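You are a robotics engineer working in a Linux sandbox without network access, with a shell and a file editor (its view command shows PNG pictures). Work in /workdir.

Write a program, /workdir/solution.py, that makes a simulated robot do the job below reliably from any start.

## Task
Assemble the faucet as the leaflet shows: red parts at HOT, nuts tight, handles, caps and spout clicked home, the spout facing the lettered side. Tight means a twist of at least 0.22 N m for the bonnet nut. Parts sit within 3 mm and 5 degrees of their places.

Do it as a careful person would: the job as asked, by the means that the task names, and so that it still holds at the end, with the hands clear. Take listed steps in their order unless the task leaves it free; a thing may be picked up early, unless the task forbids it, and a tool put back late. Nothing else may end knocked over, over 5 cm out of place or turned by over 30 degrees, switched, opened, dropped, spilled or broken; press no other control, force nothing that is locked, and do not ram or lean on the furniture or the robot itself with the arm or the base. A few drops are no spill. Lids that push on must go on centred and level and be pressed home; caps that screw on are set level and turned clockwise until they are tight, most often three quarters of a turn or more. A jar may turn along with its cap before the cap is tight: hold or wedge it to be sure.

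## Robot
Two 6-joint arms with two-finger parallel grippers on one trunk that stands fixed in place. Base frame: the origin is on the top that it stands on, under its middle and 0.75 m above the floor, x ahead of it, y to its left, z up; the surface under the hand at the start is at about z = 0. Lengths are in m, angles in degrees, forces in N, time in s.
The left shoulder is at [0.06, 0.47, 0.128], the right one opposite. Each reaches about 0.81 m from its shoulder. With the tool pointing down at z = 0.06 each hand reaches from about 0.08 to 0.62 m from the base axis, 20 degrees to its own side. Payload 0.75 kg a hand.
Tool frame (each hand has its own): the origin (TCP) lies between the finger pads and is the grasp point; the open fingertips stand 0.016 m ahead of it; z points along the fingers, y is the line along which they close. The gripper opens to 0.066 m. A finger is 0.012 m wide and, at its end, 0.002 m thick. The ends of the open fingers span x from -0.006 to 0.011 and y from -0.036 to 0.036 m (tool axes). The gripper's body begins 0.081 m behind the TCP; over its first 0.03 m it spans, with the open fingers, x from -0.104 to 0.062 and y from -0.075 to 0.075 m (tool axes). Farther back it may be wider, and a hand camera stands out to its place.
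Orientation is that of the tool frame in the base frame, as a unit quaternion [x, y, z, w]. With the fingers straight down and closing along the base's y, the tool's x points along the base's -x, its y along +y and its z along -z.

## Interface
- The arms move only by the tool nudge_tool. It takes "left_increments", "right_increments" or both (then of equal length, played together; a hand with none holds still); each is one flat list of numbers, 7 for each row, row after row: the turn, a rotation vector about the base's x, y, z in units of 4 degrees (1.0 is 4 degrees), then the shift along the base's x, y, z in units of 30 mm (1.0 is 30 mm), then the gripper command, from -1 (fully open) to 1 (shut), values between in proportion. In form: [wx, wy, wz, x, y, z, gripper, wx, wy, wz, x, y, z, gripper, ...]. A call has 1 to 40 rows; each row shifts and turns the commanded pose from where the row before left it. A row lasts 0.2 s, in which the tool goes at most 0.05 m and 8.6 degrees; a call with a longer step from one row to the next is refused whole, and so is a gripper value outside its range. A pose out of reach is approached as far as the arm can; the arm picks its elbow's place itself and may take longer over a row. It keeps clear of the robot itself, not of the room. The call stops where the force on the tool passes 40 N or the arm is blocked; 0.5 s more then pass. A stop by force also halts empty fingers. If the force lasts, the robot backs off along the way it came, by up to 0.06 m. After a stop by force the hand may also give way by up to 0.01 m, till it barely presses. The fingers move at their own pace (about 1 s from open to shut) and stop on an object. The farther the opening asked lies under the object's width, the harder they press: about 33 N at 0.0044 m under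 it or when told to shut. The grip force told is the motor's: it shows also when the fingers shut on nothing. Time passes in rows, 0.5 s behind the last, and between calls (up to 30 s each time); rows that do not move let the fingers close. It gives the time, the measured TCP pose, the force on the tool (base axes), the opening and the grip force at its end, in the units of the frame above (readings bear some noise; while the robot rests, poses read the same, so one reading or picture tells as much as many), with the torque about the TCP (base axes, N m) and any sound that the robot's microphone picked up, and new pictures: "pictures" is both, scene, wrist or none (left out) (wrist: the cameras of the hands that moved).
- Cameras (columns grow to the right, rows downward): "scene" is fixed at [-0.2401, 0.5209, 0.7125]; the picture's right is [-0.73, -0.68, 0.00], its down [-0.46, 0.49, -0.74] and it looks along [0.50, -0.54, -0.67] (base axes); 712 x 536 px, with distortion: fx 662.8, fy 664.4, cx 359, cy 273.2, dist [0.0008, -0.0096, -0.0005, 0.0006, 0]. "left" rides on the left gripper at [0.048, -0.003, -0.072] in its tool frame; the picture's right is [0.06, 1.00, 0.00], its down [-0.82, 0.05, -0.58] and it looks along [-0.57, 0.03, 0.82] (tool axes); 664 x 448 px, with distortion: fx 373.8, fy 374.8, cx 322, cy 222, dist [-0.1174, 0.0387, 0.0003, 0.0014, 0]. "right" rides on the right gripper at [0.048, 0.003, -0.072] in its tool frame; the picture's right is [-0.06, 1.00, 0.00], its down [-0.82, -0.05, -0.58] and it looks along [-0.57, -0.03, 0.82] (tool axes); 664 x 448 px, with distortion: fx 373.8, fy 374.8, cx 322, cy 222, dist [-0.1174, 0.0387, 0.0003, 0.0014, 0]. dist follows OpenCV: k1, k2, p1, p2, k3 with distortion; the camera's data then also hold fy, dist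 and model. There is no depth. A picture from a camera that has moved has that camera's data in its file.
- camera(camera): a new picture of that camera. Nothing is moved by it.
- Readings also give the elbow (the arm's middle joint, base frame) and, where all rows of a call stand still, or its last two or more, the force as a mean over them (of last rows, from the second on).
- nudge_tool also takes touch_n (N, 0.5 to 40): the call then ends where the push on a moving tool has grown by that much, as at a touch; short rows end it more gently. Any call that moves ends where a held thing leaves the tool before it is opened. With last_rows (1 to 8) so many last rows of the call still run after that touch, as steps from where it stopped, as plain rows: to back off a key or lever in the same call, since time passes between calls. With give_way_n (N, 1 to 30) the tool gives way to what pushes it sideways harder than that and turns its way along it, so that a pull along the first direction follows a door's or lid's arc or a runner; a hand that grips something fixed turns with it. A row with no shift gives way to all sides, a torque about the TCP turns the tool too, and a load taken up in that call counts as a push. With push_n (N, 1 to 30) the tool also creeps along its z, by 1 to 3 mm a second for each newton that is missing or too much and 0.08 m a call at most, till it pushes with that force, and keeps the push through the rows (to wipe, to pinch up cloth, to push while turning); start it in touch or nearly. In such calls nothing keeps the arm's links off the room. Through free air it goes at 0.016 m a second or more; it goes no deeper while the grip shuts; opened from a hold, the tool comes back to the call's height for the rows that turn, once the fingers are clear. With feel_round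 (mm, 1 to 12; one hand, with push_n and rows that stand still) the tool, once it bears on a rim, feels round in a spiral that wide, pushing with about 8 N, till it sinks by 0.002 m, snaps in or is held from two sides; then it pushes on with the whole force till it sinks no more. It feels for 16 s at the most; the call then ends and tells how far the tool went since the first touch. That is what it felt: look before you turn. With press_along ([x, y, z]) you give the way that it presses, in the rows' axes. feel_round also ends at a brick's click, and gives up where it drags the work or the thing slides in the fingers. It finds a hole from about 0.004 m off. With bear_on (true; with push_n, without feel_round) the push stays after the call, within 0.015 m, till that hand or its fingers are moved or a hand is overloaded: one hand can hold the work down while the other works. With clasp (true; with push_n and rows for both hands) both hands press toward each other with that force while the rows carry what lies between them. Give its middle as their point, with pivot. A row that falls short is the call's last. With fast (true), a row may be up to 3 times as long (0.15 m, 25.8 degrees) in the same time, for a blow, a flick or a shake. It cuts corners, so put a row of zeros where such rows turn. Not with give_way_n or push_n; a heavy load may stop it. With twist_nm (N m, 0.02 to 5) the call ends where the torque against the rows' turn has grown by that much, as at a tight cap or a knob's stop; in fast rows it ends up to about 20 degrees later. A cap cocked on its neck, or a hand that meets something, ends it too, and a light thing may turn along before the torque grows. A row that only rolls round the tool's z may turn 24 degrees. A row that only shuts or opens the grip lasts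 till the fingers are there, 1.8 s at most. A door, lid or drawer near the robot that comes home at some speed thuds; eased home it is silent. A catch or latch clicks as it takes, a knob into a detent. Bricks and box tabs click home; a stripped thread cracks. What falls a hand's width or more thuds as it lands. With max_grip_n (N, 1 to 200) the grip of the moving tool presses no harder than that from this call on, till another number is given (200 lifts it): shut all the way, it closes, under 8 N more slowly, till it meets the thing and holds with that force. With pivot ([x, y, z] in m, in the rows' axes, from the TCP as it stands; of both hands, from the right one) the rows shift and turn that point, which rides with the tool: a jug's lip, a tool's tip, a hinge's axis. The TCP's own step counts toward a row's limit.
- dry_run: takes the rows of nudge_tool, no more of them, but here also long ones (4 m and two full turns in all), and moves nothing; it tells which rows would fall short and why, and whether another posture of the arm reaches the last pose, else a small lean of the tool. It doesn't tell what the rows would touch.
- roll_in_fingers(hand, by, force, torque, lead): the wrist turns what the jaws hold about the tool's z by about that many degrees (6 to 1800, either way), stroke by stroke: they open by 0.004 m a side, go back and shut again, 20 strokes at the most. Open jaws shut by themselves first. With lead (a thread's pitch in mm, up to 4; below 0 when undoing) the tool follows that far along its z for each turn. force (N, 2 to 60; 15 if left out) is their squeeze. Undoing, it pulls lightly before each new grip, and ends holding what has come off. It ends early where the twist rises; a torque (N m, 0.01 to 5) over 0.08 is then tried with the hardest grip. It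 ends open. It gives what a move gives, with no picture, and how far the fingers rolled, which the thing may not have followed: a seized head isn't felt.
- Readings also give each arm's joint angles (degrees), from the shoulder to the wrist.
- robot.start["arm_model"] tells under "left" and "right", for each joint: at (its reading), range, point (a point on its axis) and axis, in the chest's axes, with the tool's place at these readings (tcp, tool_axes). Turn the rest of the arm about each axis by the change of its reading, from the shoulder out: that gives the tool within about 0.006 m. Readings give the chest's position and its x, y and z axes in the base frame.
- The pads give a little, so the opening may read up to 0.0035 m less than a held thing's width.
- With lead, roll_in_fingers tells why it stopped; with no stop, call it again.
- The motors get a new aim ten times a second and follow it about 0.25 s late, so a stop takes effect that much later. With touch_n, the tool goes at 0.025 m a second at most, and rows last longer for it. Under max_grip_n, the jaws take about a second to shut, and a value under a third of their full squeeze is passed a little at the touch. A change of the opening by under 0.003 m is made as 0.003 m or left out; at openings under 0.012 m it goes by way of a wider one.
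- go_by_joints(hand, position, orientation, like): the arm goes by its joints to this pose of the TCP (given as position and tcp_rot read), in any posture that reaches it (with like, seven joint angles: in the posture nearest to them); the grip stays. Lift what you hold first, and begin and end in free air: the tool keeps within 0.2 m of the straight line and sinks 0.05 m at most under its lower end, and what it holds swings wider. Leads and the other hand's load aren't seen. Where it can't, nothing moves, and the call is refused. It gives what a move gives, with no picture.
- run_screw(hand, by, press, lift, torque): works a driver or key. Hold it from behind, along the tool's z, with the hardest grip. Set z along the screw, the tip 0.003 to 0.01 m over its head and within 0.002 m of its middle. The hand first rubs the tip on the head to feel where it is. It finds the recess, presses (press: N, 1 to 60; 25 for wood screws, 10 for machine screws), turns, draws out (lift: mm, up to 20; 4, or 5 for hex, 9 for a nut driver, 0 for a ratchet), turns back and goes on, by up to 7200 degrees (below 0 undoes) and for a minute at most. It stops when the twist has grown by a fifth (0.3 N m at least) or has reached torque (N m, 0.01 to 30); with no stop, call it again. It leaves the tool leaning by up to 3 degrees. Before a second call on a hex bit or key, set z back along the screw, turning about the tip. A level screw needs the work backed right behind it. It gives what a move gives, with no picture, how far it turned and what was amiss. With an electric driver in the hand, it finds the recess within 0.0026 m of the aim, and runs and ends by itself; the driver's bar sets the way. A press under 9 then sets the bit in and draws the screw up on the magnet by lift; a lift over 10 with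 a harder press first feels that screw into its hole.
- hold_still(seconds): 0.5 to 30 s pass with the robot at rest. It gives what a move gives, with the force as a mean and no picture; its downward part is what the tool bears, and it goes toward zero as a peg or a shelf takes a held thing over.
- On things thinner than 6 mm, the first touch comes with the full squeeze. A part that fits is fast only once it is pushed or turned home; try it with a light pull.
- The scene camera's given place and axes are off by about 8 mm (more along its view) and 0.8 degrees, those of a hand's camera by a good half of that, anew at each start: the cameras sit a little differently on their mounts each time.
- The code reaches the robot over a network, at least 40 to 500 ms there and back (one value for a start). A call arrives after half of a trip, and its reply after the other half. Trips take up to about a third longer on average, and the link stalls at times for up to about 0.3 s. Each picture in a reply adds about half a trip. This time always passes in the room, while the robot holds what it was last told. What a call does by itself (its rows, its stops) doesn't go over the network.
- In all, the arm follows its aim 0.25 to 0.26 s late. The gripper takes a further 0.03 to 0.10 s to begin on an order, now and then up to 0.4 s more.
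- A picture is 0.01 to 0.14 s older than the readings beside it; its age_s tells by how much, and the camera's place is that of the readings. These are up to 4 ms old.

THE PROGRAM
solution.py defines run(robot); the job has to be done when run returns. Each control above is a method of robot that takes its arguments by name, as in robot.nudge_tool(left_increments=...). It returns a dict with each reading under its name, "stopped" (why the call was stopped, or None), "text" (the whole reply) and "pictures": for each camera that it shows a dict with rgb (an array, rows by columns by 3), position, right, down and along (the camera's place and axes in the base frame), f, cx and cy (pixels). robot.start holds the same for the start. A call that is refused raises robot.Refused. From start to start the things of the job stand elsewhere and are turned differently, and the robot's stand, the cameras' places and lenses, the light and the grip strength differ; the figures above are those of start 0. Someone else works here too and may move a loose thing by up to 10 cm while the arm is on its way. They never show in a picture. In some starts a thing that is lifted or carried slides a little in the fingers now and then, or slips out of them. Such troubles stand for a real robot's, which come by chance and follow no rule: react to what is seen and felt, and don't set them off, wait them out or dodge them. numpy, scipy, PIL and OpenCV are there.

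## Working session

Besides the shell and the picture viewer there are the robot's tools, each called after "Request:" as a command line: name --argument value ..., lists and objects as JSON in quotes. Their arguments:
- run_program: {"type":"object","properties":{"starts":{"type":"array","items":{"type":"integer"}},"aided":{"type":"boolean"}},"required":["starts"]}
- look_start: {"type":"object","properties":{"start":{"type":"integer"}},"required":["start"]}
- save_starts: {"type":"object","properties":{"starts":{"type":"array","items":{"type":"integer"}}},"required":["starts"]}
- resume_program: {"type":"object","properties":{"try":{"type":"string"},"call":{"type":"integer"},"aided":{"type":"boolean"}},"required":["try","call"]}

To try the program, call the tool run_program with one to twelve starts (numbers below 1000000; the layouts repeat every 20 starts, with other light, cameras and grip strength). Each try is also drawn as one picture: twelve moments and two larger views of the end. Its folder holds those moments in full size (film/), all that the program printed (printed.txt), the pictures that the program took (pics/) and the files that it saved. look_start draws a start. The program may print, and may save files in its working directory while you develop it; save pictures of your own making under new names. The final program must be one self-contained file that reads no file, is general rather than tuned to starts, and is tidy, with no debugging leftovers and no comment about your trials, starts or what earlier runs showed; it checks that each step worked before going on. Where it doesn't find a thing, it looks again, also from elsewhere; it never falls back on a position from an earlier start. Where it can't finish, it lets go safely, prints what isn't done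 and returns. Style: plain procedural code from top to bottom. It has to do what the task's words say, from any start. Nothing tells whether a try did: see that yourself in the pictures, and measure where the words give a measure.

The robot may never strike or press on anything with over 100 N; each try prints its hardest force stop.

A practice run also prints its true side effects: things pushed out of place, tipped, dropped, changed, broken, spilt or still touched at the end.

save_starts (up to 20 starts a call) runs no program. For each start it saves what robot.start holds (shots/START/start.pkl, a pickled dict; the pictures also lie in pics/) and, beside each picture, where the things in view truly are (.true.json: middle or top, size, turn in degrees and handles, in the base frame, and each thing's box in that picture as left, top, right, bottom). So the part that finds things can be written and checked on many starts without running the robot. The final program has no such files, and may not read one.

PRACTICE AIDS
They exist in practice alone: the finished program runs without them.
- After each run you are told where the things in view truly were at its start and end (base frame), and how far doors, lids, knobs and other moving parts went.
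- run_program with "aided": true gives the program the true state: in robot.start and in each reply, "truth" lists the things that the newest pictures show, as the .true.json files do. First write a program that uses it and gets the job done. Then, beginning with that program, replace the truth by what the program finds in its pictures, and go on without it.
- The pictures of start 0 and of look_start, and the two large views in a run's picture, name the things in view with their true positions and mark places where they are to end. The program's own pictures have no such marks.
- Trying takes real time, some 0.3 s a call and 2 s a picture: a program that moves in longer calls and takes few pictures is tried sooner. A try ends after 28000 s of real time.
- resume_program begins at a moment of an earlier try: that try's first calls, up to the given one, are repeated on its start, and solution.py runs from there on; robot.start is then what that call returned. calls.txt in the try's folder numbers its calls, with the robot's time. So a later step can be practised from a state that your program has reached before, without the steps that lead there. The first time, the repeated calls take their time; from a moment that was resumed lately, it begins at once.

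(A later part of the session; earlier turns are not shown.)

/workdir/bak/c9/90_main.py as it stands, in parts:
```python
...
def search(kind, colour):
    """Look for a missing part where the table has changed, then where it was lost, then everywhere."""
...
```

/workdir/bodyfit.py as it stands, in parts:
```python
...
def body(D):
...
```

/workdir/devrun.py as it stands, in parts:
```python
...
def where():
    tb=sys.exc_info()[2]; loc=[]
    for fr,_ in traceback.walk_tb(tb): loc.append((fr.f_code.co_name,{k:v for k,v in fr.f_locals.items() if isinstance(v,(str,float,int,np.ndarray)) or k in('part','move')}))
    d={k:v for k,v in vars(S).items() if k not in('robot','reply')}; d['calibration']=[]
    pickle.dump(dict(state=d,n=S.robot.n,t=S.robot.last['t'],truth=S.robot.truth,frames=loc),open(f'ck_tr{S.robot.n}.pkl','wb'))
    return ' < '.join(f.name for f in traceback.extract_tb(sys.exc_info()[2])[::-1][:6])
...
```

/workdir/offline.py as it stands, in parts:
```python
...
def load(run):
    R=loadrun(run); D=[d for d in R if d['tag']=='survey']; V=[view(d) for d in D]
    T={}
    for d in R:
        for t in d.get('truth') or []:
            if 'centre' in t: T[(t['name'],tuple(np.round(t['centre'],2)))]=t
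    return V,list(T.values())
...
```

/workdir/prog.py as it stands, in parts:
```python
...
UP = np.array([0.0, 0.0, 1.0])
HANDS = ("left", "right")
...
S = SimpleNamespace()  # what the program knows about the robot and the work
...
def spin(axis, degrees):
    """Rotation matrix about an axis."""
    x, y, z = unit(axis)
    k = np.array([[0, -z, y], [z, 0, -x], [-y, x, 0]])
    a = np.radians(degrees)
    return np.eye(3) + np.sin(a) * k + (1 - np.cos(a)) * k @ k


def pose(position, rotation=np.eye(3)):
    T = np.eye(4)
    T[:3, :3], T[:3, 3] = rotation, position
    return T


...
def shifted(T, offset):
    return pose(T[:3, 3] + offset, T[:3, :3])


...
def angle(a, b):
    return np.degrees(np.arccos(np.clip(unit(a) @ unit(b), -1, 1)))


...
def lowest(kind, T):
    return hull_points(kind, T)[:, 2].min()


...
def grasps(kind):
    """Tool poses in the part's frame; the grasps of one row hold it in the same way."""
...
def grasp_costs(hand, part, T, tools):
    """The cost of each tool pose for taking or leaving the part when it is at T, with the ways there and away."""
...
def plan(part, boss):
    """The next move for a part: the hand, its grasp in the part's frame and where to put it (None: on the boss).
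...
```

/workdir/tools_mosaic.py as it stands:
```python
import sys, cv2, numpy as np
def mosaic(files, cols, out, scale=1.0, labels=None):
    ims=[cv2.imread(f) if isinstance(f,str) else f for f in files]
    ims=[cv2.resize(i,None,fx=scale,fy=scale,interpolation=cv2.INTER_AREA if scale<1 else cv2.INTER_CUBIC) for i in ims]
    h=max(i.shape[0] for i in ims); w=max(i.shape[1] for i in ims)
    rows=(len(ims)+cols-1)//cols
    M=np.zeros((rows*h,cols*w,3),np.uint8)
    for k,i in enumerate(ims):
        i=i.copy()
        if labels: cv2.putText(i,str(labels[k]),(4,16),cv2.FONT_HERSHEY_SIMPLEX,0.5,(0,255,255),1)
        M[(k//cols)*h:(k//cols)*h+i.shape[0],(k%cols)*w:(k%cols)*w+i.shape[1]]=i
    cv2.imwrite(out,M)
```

View /workdir/tmp/a.png

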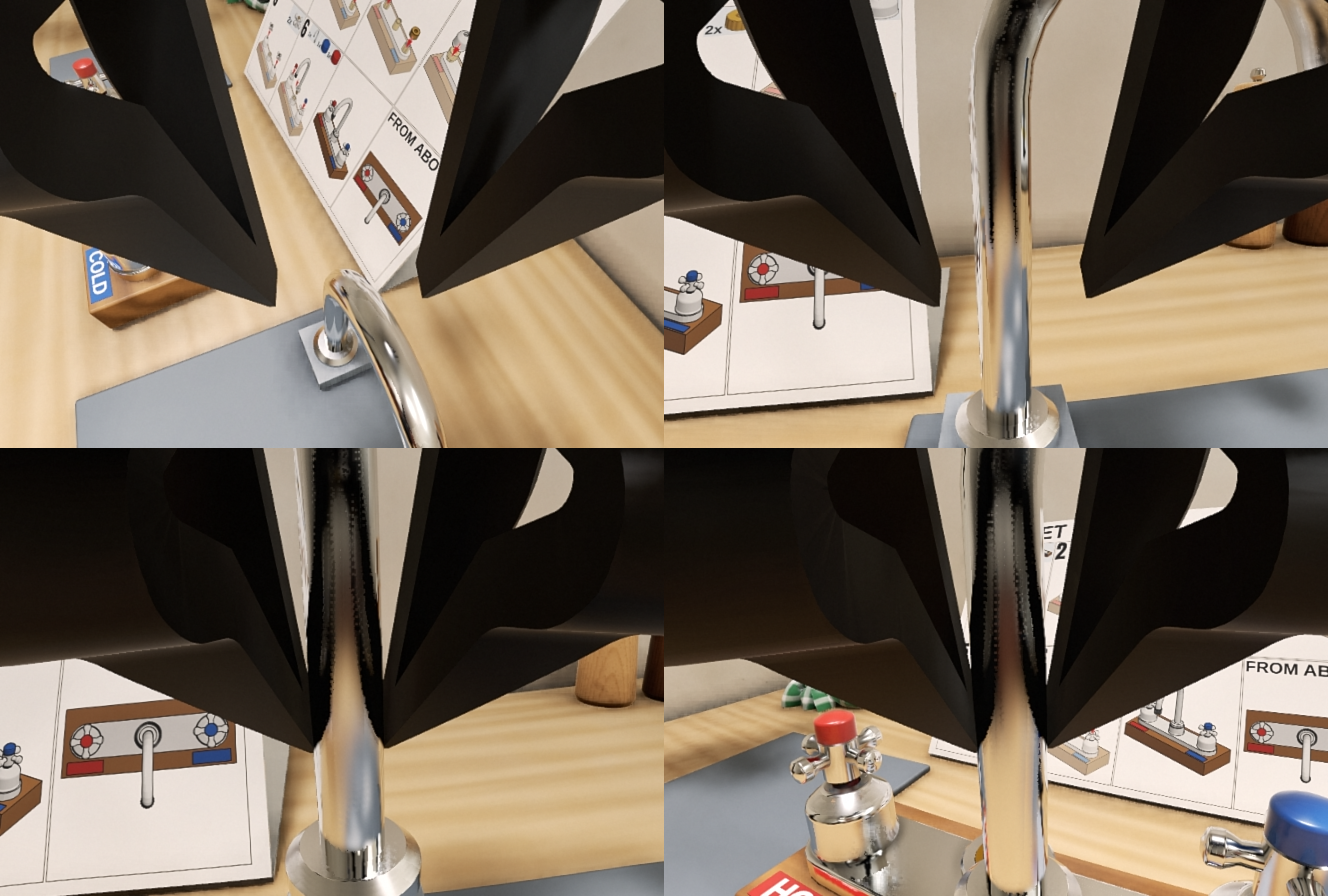

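```bash
cd /workdir && ls runs/040_start207/pics | grep png | sort -n | tail -130 | tr '\n' ' '; python3 - <<'E'
import cv2,numpy as np,glob,os
fs=sorted(glob.glob('runs/040_start207/pics/*.png'),key=lambda f:int(os.path.basename(f).split('_')[0]))
print(len(fs))
E
cat > pm.sh <<'E'
#!/bin/bash
# ./pm.sh run from to cols scale
python3 - "$@" <<'PY'
import sys,glob,os,cv2,numpy as np
run,a,b,cols,sc=sys.argv[1],int(sys.argv[2]),int(sys.argv[3]),int(sys.argv[4]),float(sys.argv[5])
num=lambda f:int(os.path.basename(f).split('_')[0])
fs=[f for f in sorted(glob.glob(f'/workdir/runs/{run}/pics/*.png'),key=num) if a<=num(f)<=b]
ims=[]
for f in fs:
    im=cv2.imread(f); im=im if 'scene' in f else im[::-1,::-1]
    im=cv2.resize(im,(int(664*sc),int(448*sc)),interpolation=cv2.INTER_AREA); cv2.putText(im,os.path.basename(f)[:-4],(3,14),0,.5,(0,255,255),1); ims.append(im)
while len(ims)%cols: ims.append(ims[0]*0)
cv2.imwrite('/workdir/tmp/a.png',np.vstack([np.hstack(ims[i:i+cols]) for i in range(0,len(ims),cols)]))
PY
E
chmod +x pm.sh
```

```text
889_left.png 891_left.png 893_left.png 896_right.png 898_right.png 900_right.png 902_right.png 904_right.png 906_right.png 909_left.png 911_left.png 913_left.png 915_left.png 918_left.png 920_left.png 922_left.png 925_right.png 927_right.png 929_right.png 931_right.png 933_right.png 935_right.png 937_right.png 939_right.png 941_right.png 943_right.png 946_left.png 948_left.png 950_left.png 953_left.png 955_left.png 957_left.png 959_left.png 961_left.png 963_left.png 966_right.png 968_right.png 970_right.png 973_left.png 975_left.png 977_left.png 979_left.png 981_left.png 983_left.png 986_right.png 988_right.png 990_right.png 992_right.png 994_right.png 996_right.png 999_right.png 1001_right.png 1003_right.png 1005_scene.png 1007_right.png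 1009_right.png 1011_right.png 1013_scene.png 1015_right.png 1017_right.png 1019_right.png 1022_left.png 1024_left.png 1026_left.png 1028_left.png 1030_left.png 1032_left.png 1035_right.png 1037_right.png 1039_right.png 1041_right.png 1043_right.png 1045_right.png 1047_right.png 1049_right.png 1051_right.png 1054_scene.png 1056_right.png 1058_right.png 1060_right.png 1063_left.png 1065_left.png 1067_left.png 1069_left.png 1071_left.png 1073_left.png 1076_right.png 1078_right.png 1080_right.png 1082_right.png 1084_right.png 1086_right.png 1089_left.png 1091_left.png 1093_left.png 1095_left.png 1097_left.png 1100_left.png 1103_right.png 1105_right.png 1107_right.png 1109_right.png 1111_right.png 1113_right.png 1115_scene.png 1117_right.png 1119_right.png 1121_right.png 1123_right.png 1125_right.png 1127_right.png 1129_right.png 1131_right.png 1133_right.png 1135_right.png 1137_scene.png 1139_right.png 1141_right.png 1143_right.png 1145_right.png 1147_right.png 1149_right.png 1151_right.png 1153_right.png 1155_scene.png 1157_right.png 1159_right.png 1161_right.png 1163_right.png 1165_right.png 335
```

```bash
cd /workdir && ls runs/040_start207/pics | grep png | sort -n | head -205 | tail -110 | tr '\n' ' '; ./pm.sh 040_start207 690 830 5 0.42
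```

```text
524_left.png 530_left.png 532_left.png 555_left.png 557_left.png 559_scene.png 561_left.png 563_left.png 572_left.png 574_left.png 576_left.png 611_left.png 613_left.png 615_scene.png 617_right.png 619_right.png 628_right.png 631_scene.png 633_right.png 635_right.png 637_right.png 639_right.png 641_right.png 647_right.png 650_right.png 660_left.png 662_left.png 669_left.png 671_left.png 713_left.png 715_left.png 717_scene.png 718_scene.png 720_right.png 722_right.png 724_right.png 726_scene.png 728_right.png 730_right.png 732_right.png 734_scene.png 736_right.png 738_right.png 740_right.png 743_left.png 745_left.png 747_left.png 749_left.png 751_left.png 753_left.png 756_right.png 758_right.png 760_right.png 762_right.png 764_right.png 766_right.png 770_left.png 772_left.png 774_left.png 777_right.png 779_right.png 781_right.png 783_right.png 785_right.png 787_right.png 790_left.png 792_left.png 794_left.png 797_right.png 799_right.png 801_right.png 805_left.png 807_left.png 809_left.png 811_left.png 813_left.png 815_left.png 817_left.png 820_right.png 822_right.png 824_right.png 826_right.png 828_right.png 830_right.png 832_right.png 836_left.png 838_left.png 840_left.png 842_scene.png 844_left.png 846_left.png 848_left.png 850_left.png 852_left.png 854_left.png 856_left.png 858_left.png 860_left.png 863_right.png 865_right.png 867_right.png 869_right.png 871_right.png 873_right.png 877_left.png 879_left.png 881_left.png 883_left.png 885_left.png 887_left.png 
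```

View /workdir/tmp/a.png

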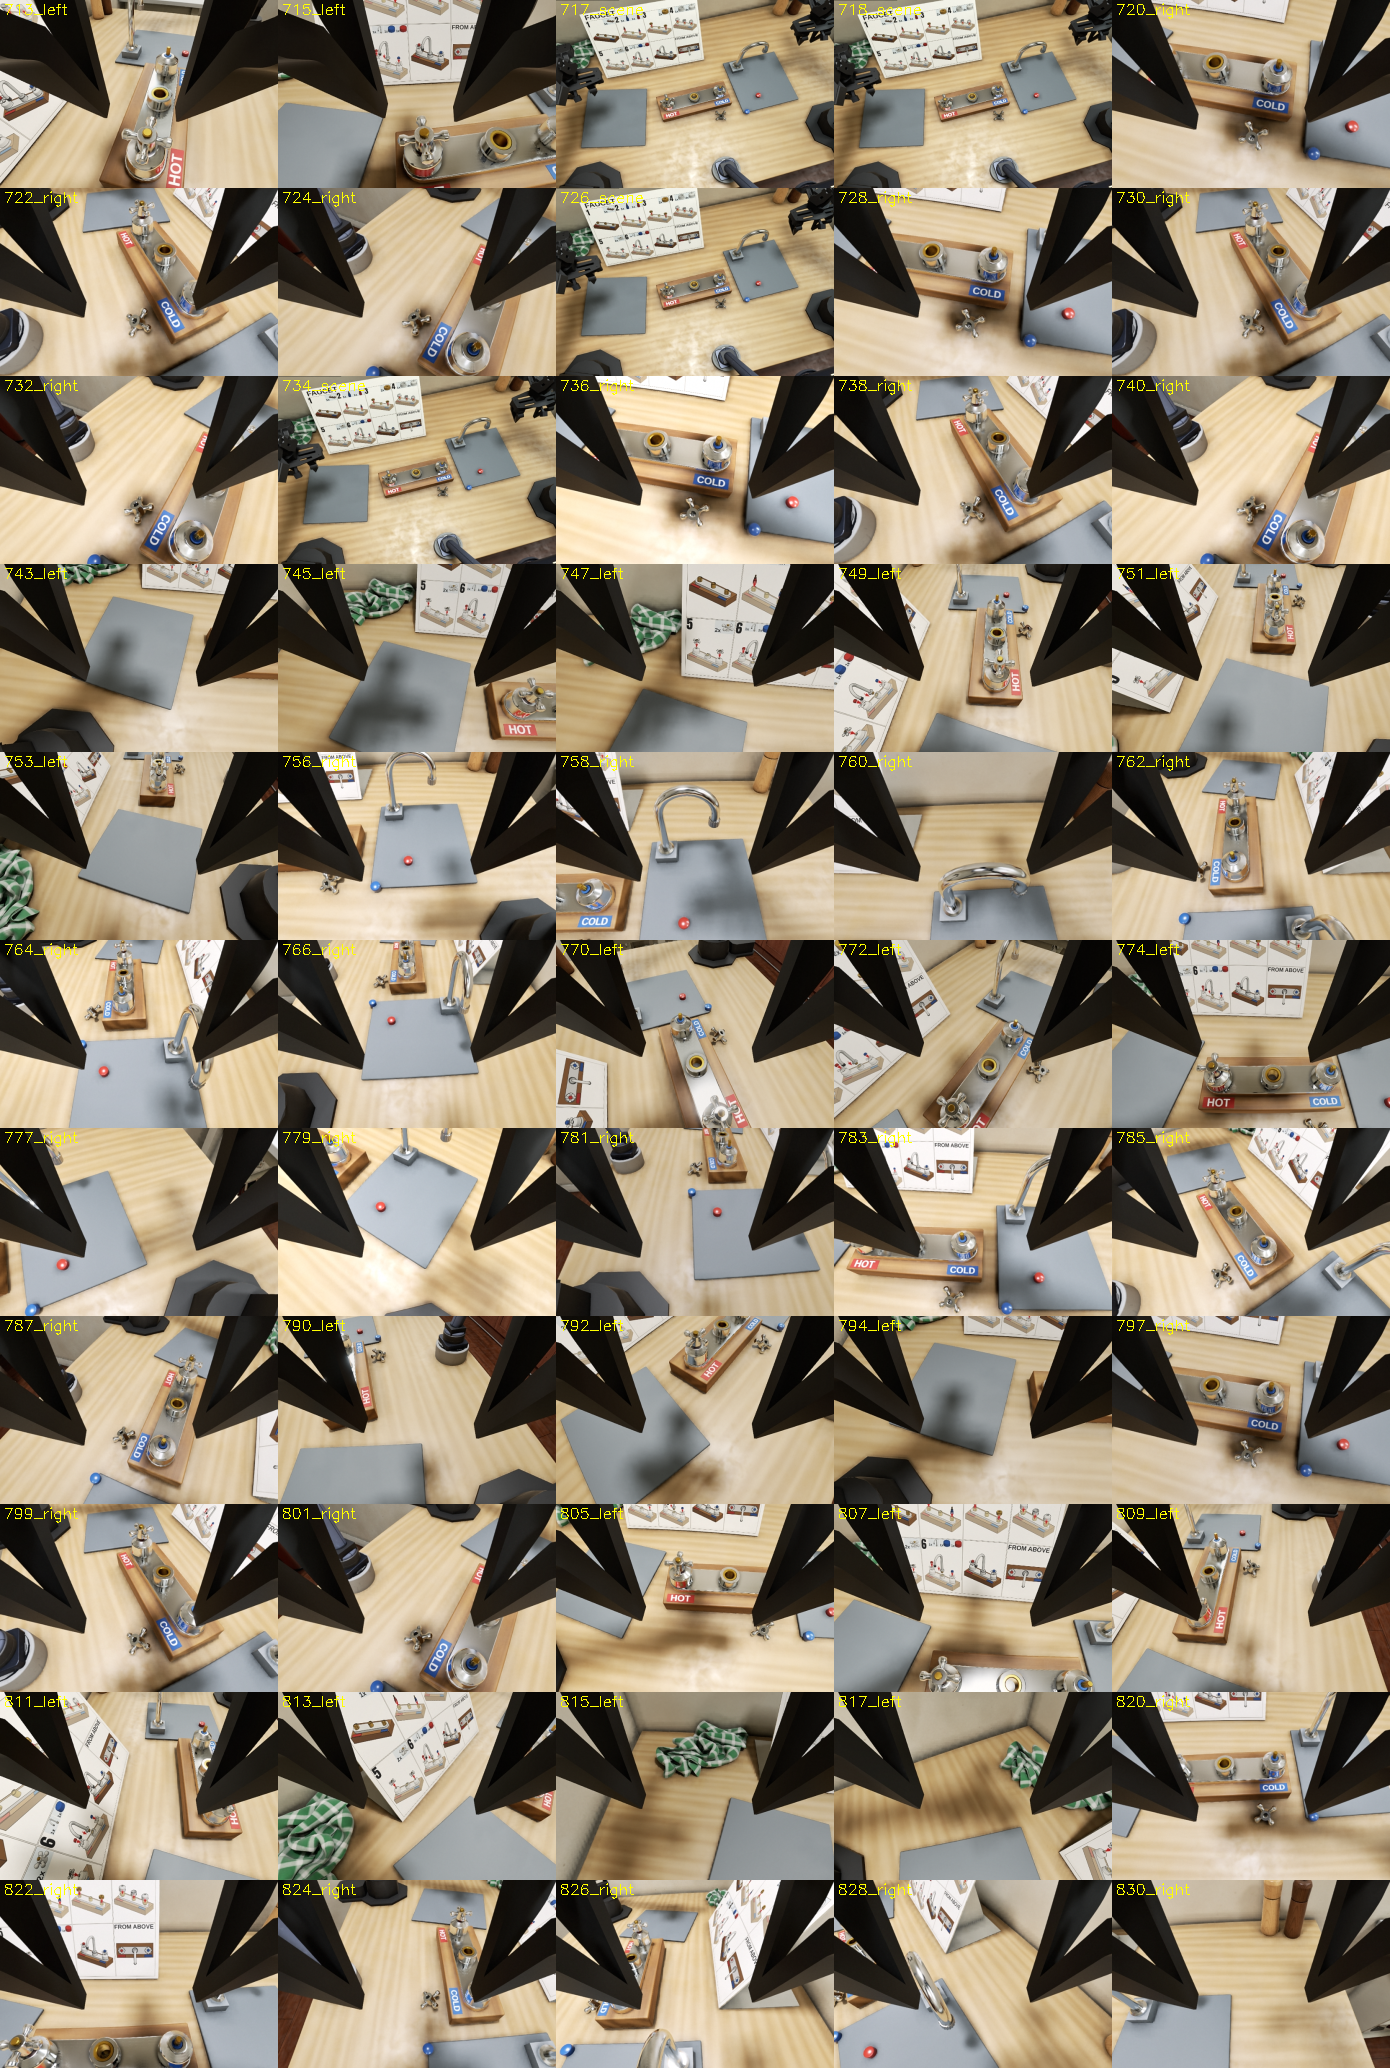

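```bash
cd /workdir && python3 - <<'E'
import cv2,numpy as np
out=[]
for f,(x,y) in (('720_right',(334,323)),('722_right',(331,318)),('724_right',(331,318)),('809_left',(331,152))):
    im=cv2.imread(f'runs/040_start207/pics/{f}.png')[::-1,::-1]
    out.append(cv2.resize(im[y-60:y+60,x-60:x+60],None,fx=3,fy=3,interpolation=cv2.INTER_CUBIC))
cv2.imwrite('tmp/a.png',np.hstack(out))
E
cat > tmp/t.py <<'E'
import sys,re,os,json; sys.path.insert(0,'/workdir')
from offline import *
c=pickle.load(open('runs/039_start147/ck_step8.pkl','rb')); vars(S).update(c['state'])
print([(p.kind,p.boss,(p.pose[:3,3]*1e3).round()) for p in S.parts]); print(S.body[:3,3])
h=[p for p in S.parts if p.kind=='handle' and p.boss is None][0]
for tilt in (180,160,155):
  for yaw in (0,90,180,270):
    R=spin(UP,yaw-145)@spin([0,1,0],tilt)@spin(UP,45)
    T=pose(np.array([.22,-.056,.014])-R[:,2]*.013,R); T=shifted(T,-lowest('handle',T)*UP); h.pose=T
    t=time.time(); m=plan(h,'cold')
    tools=grasps('handle'); first=np.array([grasp_costs(hand,h,T,T@tools) for hand in HANDS])
    m2=plan(h,None)
    print(tilt,yaw,None if m is None else (m.hand,round(m.cost,1),m.stop[:3,3].round(3),round(angle(m.stop[:3,2],UP))), first.min((1,2)).round(1),np.isfinite(first).sum((1,2)),None if m2 is None else round(m2.cost,1),round(time.time()-t,1))
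E
python3 - < tmp/t.py
```

```text
[('valve', 'cold', array([310., -75.,  57.])), ('valve', 'hot', array([312., 128.,  57.])), ('cap', None, array([ 207., -163.,    8.])), ('spout', None, array([ 426., -197.,   12.])), ('cap', None, array([ 265., -232.,   12.])), ('nut', 'hot', array([312., 129.,  65.])), ('nut', 'cold', array([310., -75.,  65.])), ('bell', 'cold', array([310., -75.,  57.])), ('bell', 'hot', array([311., 130.,  57.])), ('handle', 'hot', array([312., 129.,  97.])), ('handle', None, array([ 334., -296.,   10.])), ('sleeve', 'middle', array([311.,  28.,  58.]))]
[ 0.31  0.03 -0.  ]
180 0 None [inf 5.8] [0 3] None 2.5
180 90 None [inf 5.8] [0 3] None 2.2
180 180 None [inf 5.8] [0 3] None 2.3
180 270 None [inf 5.8] [0 3] None 2.1
160 0 None [inf 3.8] [0 2] None 1.9
160 90 None [inf inf] [0 0] None 0.5
160 180 None [inf 6.6] [0 1] None 1.9
160 270 None [inf inf] [0 0] None 0.8
155 0 None [12.   3.3] [2 4] None 2.7
155 90 None [inf inf] [0 0] None 0.8
155 180 None [inf 6.6] [0 1] None 2.7
155 270 None [inf inf] [0 0] None 0.7
```

View /workdir/tmp/a.png

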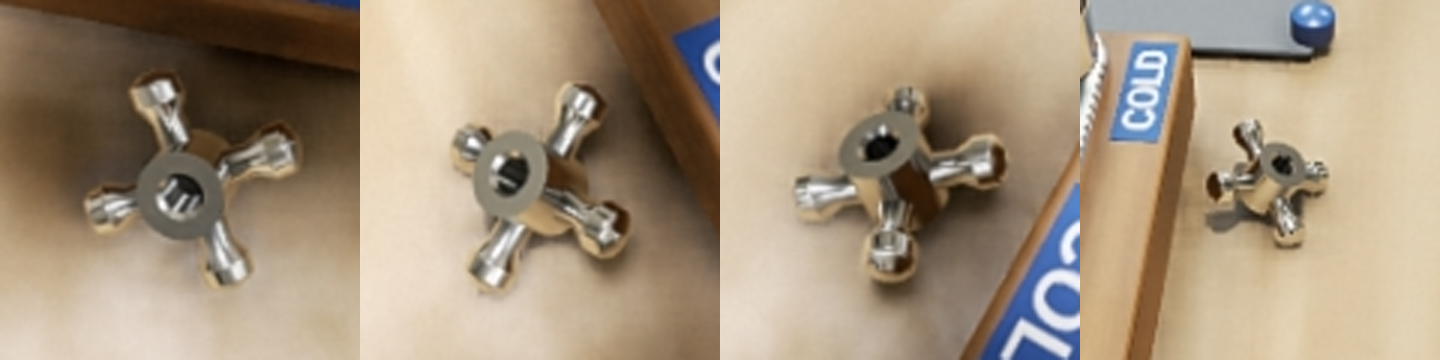

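```bash
cd /workdir && cat > tmp/t.py <<'E'
import os,re,glob
n=0
for run in sorted(os.listdir('runs')):
    f=f'runs/{run}/dev.txt'
    if not os.path.exists(f) or int(run[:3])<27: continue
    L=open(f).read().split('\n'); n+=1
    for i,l in enumerate(L):
        if 'slipped out' in l:
            kind=re.search(r'the (.*) slipped',l)[1]; where=l.split('fingers')[1]
            nxt=[x for x in L[i+1:i+60] if re.search('refit|examine|on boss',x) and 'TRUTH' in x]
            r=[x for x in L[i+1:i+60] if 'PLAN' in x]
            t=re.findall(r'TRUTH d\[.*?\] tilt (\d+)',nxt[0])[:1] if nxt else ''
            print(run,l.split(']')[0],kind,'|',' '.join(where.split()[2::2][:5]),'| tilt',t,'|',r[0].split('PLAN')[1][:80] if r else None,'|',[x for x in L if 'END' in x][-1:])
print(n)
E
python3 - < tmp/t.py | cut -c1-230
```

```text
028_start2 [74 t192 sleeve | check_grip send stay check_grip send | tilt ['0'] |  sleeve middle right 2.6 tilt 10 at [ 252. -286.    8.] to None | []
028_start2 [112 t257 bell | check_grip send stay check_grip send | tilt ['0'] |  bell hot left 2.5 tilt 15 at [251. 283.  10.] to None | []
028_start2 [143 t311 nut | check_grip send stay check_grip send | tilt ['0'] |  nut hot left 2.5 tilt 15 at [323. 300.  10.] to None | []
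028_start2 [171 t361 handle | check_grip send stay check_grip send | tilt ['0'] |  handle hot right 8.3 tilt 20 at [ 369. -437.    3.] to None | []
028_start2 [206 t428 red cap | check_grip send stay check_grip send | tilt ['0'] |  red cap hot right 6.8 tilt 14 at [ 280. -331.    8.] to None | []
028_start2 [253 t529 red valve | check_grip send stay check_grip send | tilt ['0'] |  red valve hot left 4.3 tilt 15 at [420. 246.  10.] to None | []
028_start2 [340 t736 bell | check_grip send stay check_grip send | tilt ['0'] |  bell cold right 7.8 tilt 10 at [215.  68.   1.] to None | []
028_start2 [704 t1565 handle | check_grip send stay check_grip send | tilt ['0'] |  handle cold right 0.3 tilt 5 at [ 349. -302.    9.] to None | []
028_start2 [744 t1650 spout | check_grip send stay check_grip send | tilt ['97'] |  spout middle right 18.6 tilt 12 at [ 570. -345.   21.] to [ 430. -374.   26.] | []
029_start43 [175 t351 blue valve | send play glide take fetch | tilt ['0'] |  blue valve cold left 10.6 tilt 10 at [285. 113.   9.] to [204.   0.   0.] | ['[1270 t2434] END 0']
029_start43 [484 t1142 sleeve | send stay look take fetch | tilt ['18'] |  sleeve middle right 2.4 tilt 10 at [ 300. -482.    8.] to None | ['[1270 t2434] END 0']
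029_start59 [840 t1412 handle | send play glide take fetch | tilt ['0'] |  handle cold right 1.8 tilt 15 at [ 345. -291.    8.] to None | ['[1893 t3174] END 1']
032_start66 [268 t581 nut | send play glide take fetch | tilt ['0'] |  nut cold right 2.4 tilt 11 at [199.  24.   9.] to None | ['[914 t1687] END 0']
034_start21 [786 t1406 spout | check_grip send stay check_grip send | tilt ['4'] |  spout middle right 14.4 tilt 26 at [ 454. -300.   10.] to None | ['[1204 t2558] END 1']
034_start21 [814 t1488 spout | check_grip send play travel hover | tilt ['104'] |  spout middle right 30.7 tilt 46 at [ 245. -184.   61.] to [309. -74.  60.] | ['[1204 t2558] END 1']
035_start21 [792 t1425 spout | check_grip send play travel hover | tilt  | None | []
036_start21 [794 t1427 spout | check_grip send play travel hover | tilt ['93'] |  spout middle right 14.4 tilt 46 at [ 270. -673.   18.] to None | ['[860 t1568] END 0']
037_start25 [773 t1507 spout | check_grip send play travel hover | tilt ['93'] |  spout middle right 18.3 tilt 4 at [ 324. -326.   28.] to [ 408. -462.   26.] | ['[892 t1772] END 0']
038_start121 [114 t252 blue valve | send play travel put_down fetch | tilt ['0'] |  blue valve cold left 10.9 tilt 20 at [419.  92.   3.] to [204. -36.   0.] | ['[948 t1792] END 0']
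038_start121 [314 t700 nut | send play glide take fetch | tilt ['0'] |  nut cold left 9.1 tilt 10 at [320. 290.   9.] to [192.   0.   0.] | ['[948 t1792] END 0']
038_start121 [568 t1219 bell | send stay look take fetch | tilt ['0'] |  bell cold right 2.3 tilt 12 at [181.  29.  -2.] to None | ['[948 t1792] END 0']
038_start121 [591 t1268 bell | send play travel hover seat | tilt ['0'] |  bell cold right 2.9 tilt 12 at [181.  30.  -2.] to None | ['[948 t1792] END 0']
038_start125 [471 t1050 bell | send stay look take fetch | tilt ['180'] |  bell hot left 3.8 tilt 20 at [412. 156.   8.] to None | ['[932 t1836] END 0']
038_start130 [135 t254 blue valve | send play travel set_down recover | tilt ['90'] |  blue valve cold left 24.4 tilt 5 at [405. 455.  11.] to [357. 453.  10.] | ['[969 t1840] END 0']
038_start130 [159 t296 blue valve | send stay look take fetch | tilt ['90'] |  blue valve cold left 24.0 tilt 28 at [449. 421.  10.] to [168. -72.   0.] | ['[969 t1840] END 0']
038_start130 [260 t463 nut | send play glide take fetch | tilt ['0'] |  nut hot left 2.0 tilt 15 at [291. 214.   7.] to None | ['[969 t1840] END 0']
039_start132 [340 t744 nut | send play travel put_down fetch | tilt ['0'] |  nut cold left 9.2 tilt 10 at [328. 220.   9.] to [192.   0.   0.] | ['[948 t1779] END 0']
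039_start136 [342 t806 nut | send stay look put_down fetch | tilt ['0'] |  nut cold right 2.0 tilt 0 at [192.  -2.  -1.] to None | ['[1167 t2108] END 0']
039_start136 [519 t1222 bell | send play travel hover seat | tilt ['0'] |  bell hot left 4.7 tilt 20 at [349. 217.   6.] to None | ['[1167 t2108] END 0']
47
```

```bash
cd /workdir && cat > tmp/t.py <<'E'
import os,re,glob,numpy as np
E=[]
for run in sorted(os.listdir('runs')):
    f=f'runs/{run}/dev.txt'
    if not os.path.exists(f) or int(run[:3])<32: continue
    for l in open(f):
        m=re.match(r'\[(\d+) t\d+\] measure handle (\S+) \[(.*?)\].*TRUTH d\[(.*?)\] tilt (\d+) yaw (\S+)',l)
        if m:
            y=(float(m[6])+45)%90-45; e=float(m[3].split()[-1]); E.append((y,e))
            if abs(y)>=2 or abs(y-e)>1.5: print(run,m[1],m[2],e,y)
E=np.array(E); print(len(E),E.mean(0),E.std(0),(E[:,0]-E[:,1]).std(),np.unique(E[:,0],return_counts=True))
E
python3 - < tmp/t.py; ls runs/040_start201/pics | grep png | sort -n | tail -50 | tr '\n' ' '; cat solution_drop.py; cat solution_dev.py
```

```text
032_start21 624 0.64 -1.89 -2.0
038_start128 669 0.55 -2.62 -2.0
038_start129 742 0.57 1.62 2.0
039_start132 742 0.6 -1.7 -2.0
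039_start133 674 0.53 -1.94 -2.0
039_start134 661 0.66 -1.82 -2.0
039_start137 673 0.6 -1.32 -2.0
039_start149 621 0.55 -1.94 -3.0
64 [-0.359375 -0.371875] [0.92478355 0.88118683] 0.47096974425115673 (array([-3., -2., -1.,  0.,  1.,  2.]), array([ 1,  6, 18, 30,  8,  1]))
559_left.png 562_left.png 564_scene.png 566_left.png 568_left.png 575_left.png 577_left.png 586_right.png 588_right.png 594_right.png 597_right.png 621_right.png 623_right.png 625_scene.png 627_right.png 629_right.png 635_right.png 637_right.png 639_right.png 671_right.png 674_right.png 676_scene.png 678_right.png 680_right.png 691_right.png 693_right.png 770_right.png 868_right.png 870_right.png 872_scene.png 874_right.png 876_right.png 882_right.png 884_right.png 902_right.png 904_right.png 906_scene.png 908_right.png 910_right.png 921_right.png 923_right.png 948_right.png 950_right.png 952_scene.png 954_right.png 956_right.png 962_right.png 965_right.png 1007_right.png 1009_right.png import sys; sys.path.insert(0,'/workdir')
from devrun import *
RUN,CK,*ROWS=open('/workdir/tmp/resume.txt').read().split()
ROWS=[int(x) for x in ROWS]
D=dict(left=None)
gv,cg,co=P.grip_value,P.check_grip,P.close_on
def grip_value(hand):
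    if D['left'] is not None and S.arm[hand].held is not None:
        D['left']-=1
        if D['left']<0: return float(np.clip(1-2*(S.arm[hand].width+0.012)/OPEN,-1,1))
    return gv(hand)
def check_grip(hand):
    if D['left'] is not None and D['left']<0:
        say('DROPPED at',(tool_pose(hand)[:3,3]*1e3).round())
        S.robot.nudge_tool(**{hand+'_increments':[0,0,0,0,0,0,-1]*8}); D['left']=None
        take_readings(S.robot.nudge_tool(**{hand+'_increments':[0,0,0,0,0,0,1]*8}))
        if S.arm[hand].held is not None: say('not dropped')
    cg(hand)
def close_on(part,move):
    co(part,move)
    if ROWS and part.boss is None: D['left']=ROWS.pop(0)
P.grip_value,P.check_grip,P.close_on=grip_value,check_grip,close_on
def run(robot):
    restore(robot,RUN,CK)
    guarded(P.work)
import sys; sys.path.insert(0,'/workdir')
from devrun import *
def run(robot):
    guarded(P.run,Logged(robot))
```

```bash
cd /workdir && ./pm.sh 040_start201 676 871 3 0.7; sed -n 650,830p runs/040_start201/calls.txt | awk '{printf "%s ", $2} END {print ""}'; sed -n 650,830p runs/040_start201/calls.txt | grep -v "nudge_tool$" 
```

```text
1274.8 1275.7 1276.5 1277.3 1278.1 1279.0 1279.8 1280.6 1281.4 1282.2 1283.1 1283.9 1284.7 1285.5 1286.4 1287.2 1288.0 1288.8 1289.7 1290.5 1291.3 1292.2 1293.0 1293.8 1294.6 1295.5 1296.3 1297.1 1297.9 1298.8 1299.6 1300.4 1301.2 1302.1 1302.9 1303.7 1304.5 1305.4 1306.2 1307.0 1307.8 1308.7 1309.5 1310.3 1311.1 1312.0 1312.8 1313.6 1314.4 1315.3 1316.1 1316.9 1317.7 1318.6 1319.4 1320.2 1321.0 1321.9 1322.7 1323.5 1324.3 1325.2 1326.0 1326.9 1327.8 1328.6 1329.4 1330.2 1331.3 1332.3 1333.1 1334.8 1335.7 1336.5 1337.3 1338.2 1339.0 1339.8 1340.6 1341.5 1342.3 1343.1 1343.9 1344.8 1345.6 1346.4 1347.2 1348.2 1349.0 1349.8 1350.6 1351.5 1352.3 1353.1 1354.0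 1354.8 1355.6 1356.4 1357.2 1358.1 1358.9 1359.7 1360.6 1361.5 1362.3 1363.1 1364.0 1364.8 1365.6 1366.4 1367.2 1368.1 1368.9 1369.7 1370.5 1371.4 1372.2 1373.0 1373.8 1374.7 1375.5 1376.3 1377.2 1378.0 1378.8 1379.6 1380.5 1381.3 1382.1 1382.9 1383.8 1384.6 1385.4 1386.2 1387.1 1387.9 1388.7 1389.5 1390.4 1391.2 1392.0 1392.8 1393.7 1394.5 1395.3 1396.2 1397.0 1397.8 1398.6 1399.4 1400.3 1401.1 1401.9 1402.7 1403.6 1404.4 1405.2 1406.0 1406.9 1407.7 1408.5 1409.3 1410.2 1411.0 1412.6 1413.9 1415.9 1416.7 1420.0 1420.9 1427.8 1427.9 1430.4 1431.2 1435.5 1436.4 1437.7 1438.9 1439.7 1441.3 1442.6 
821 1427.9 s camera
```

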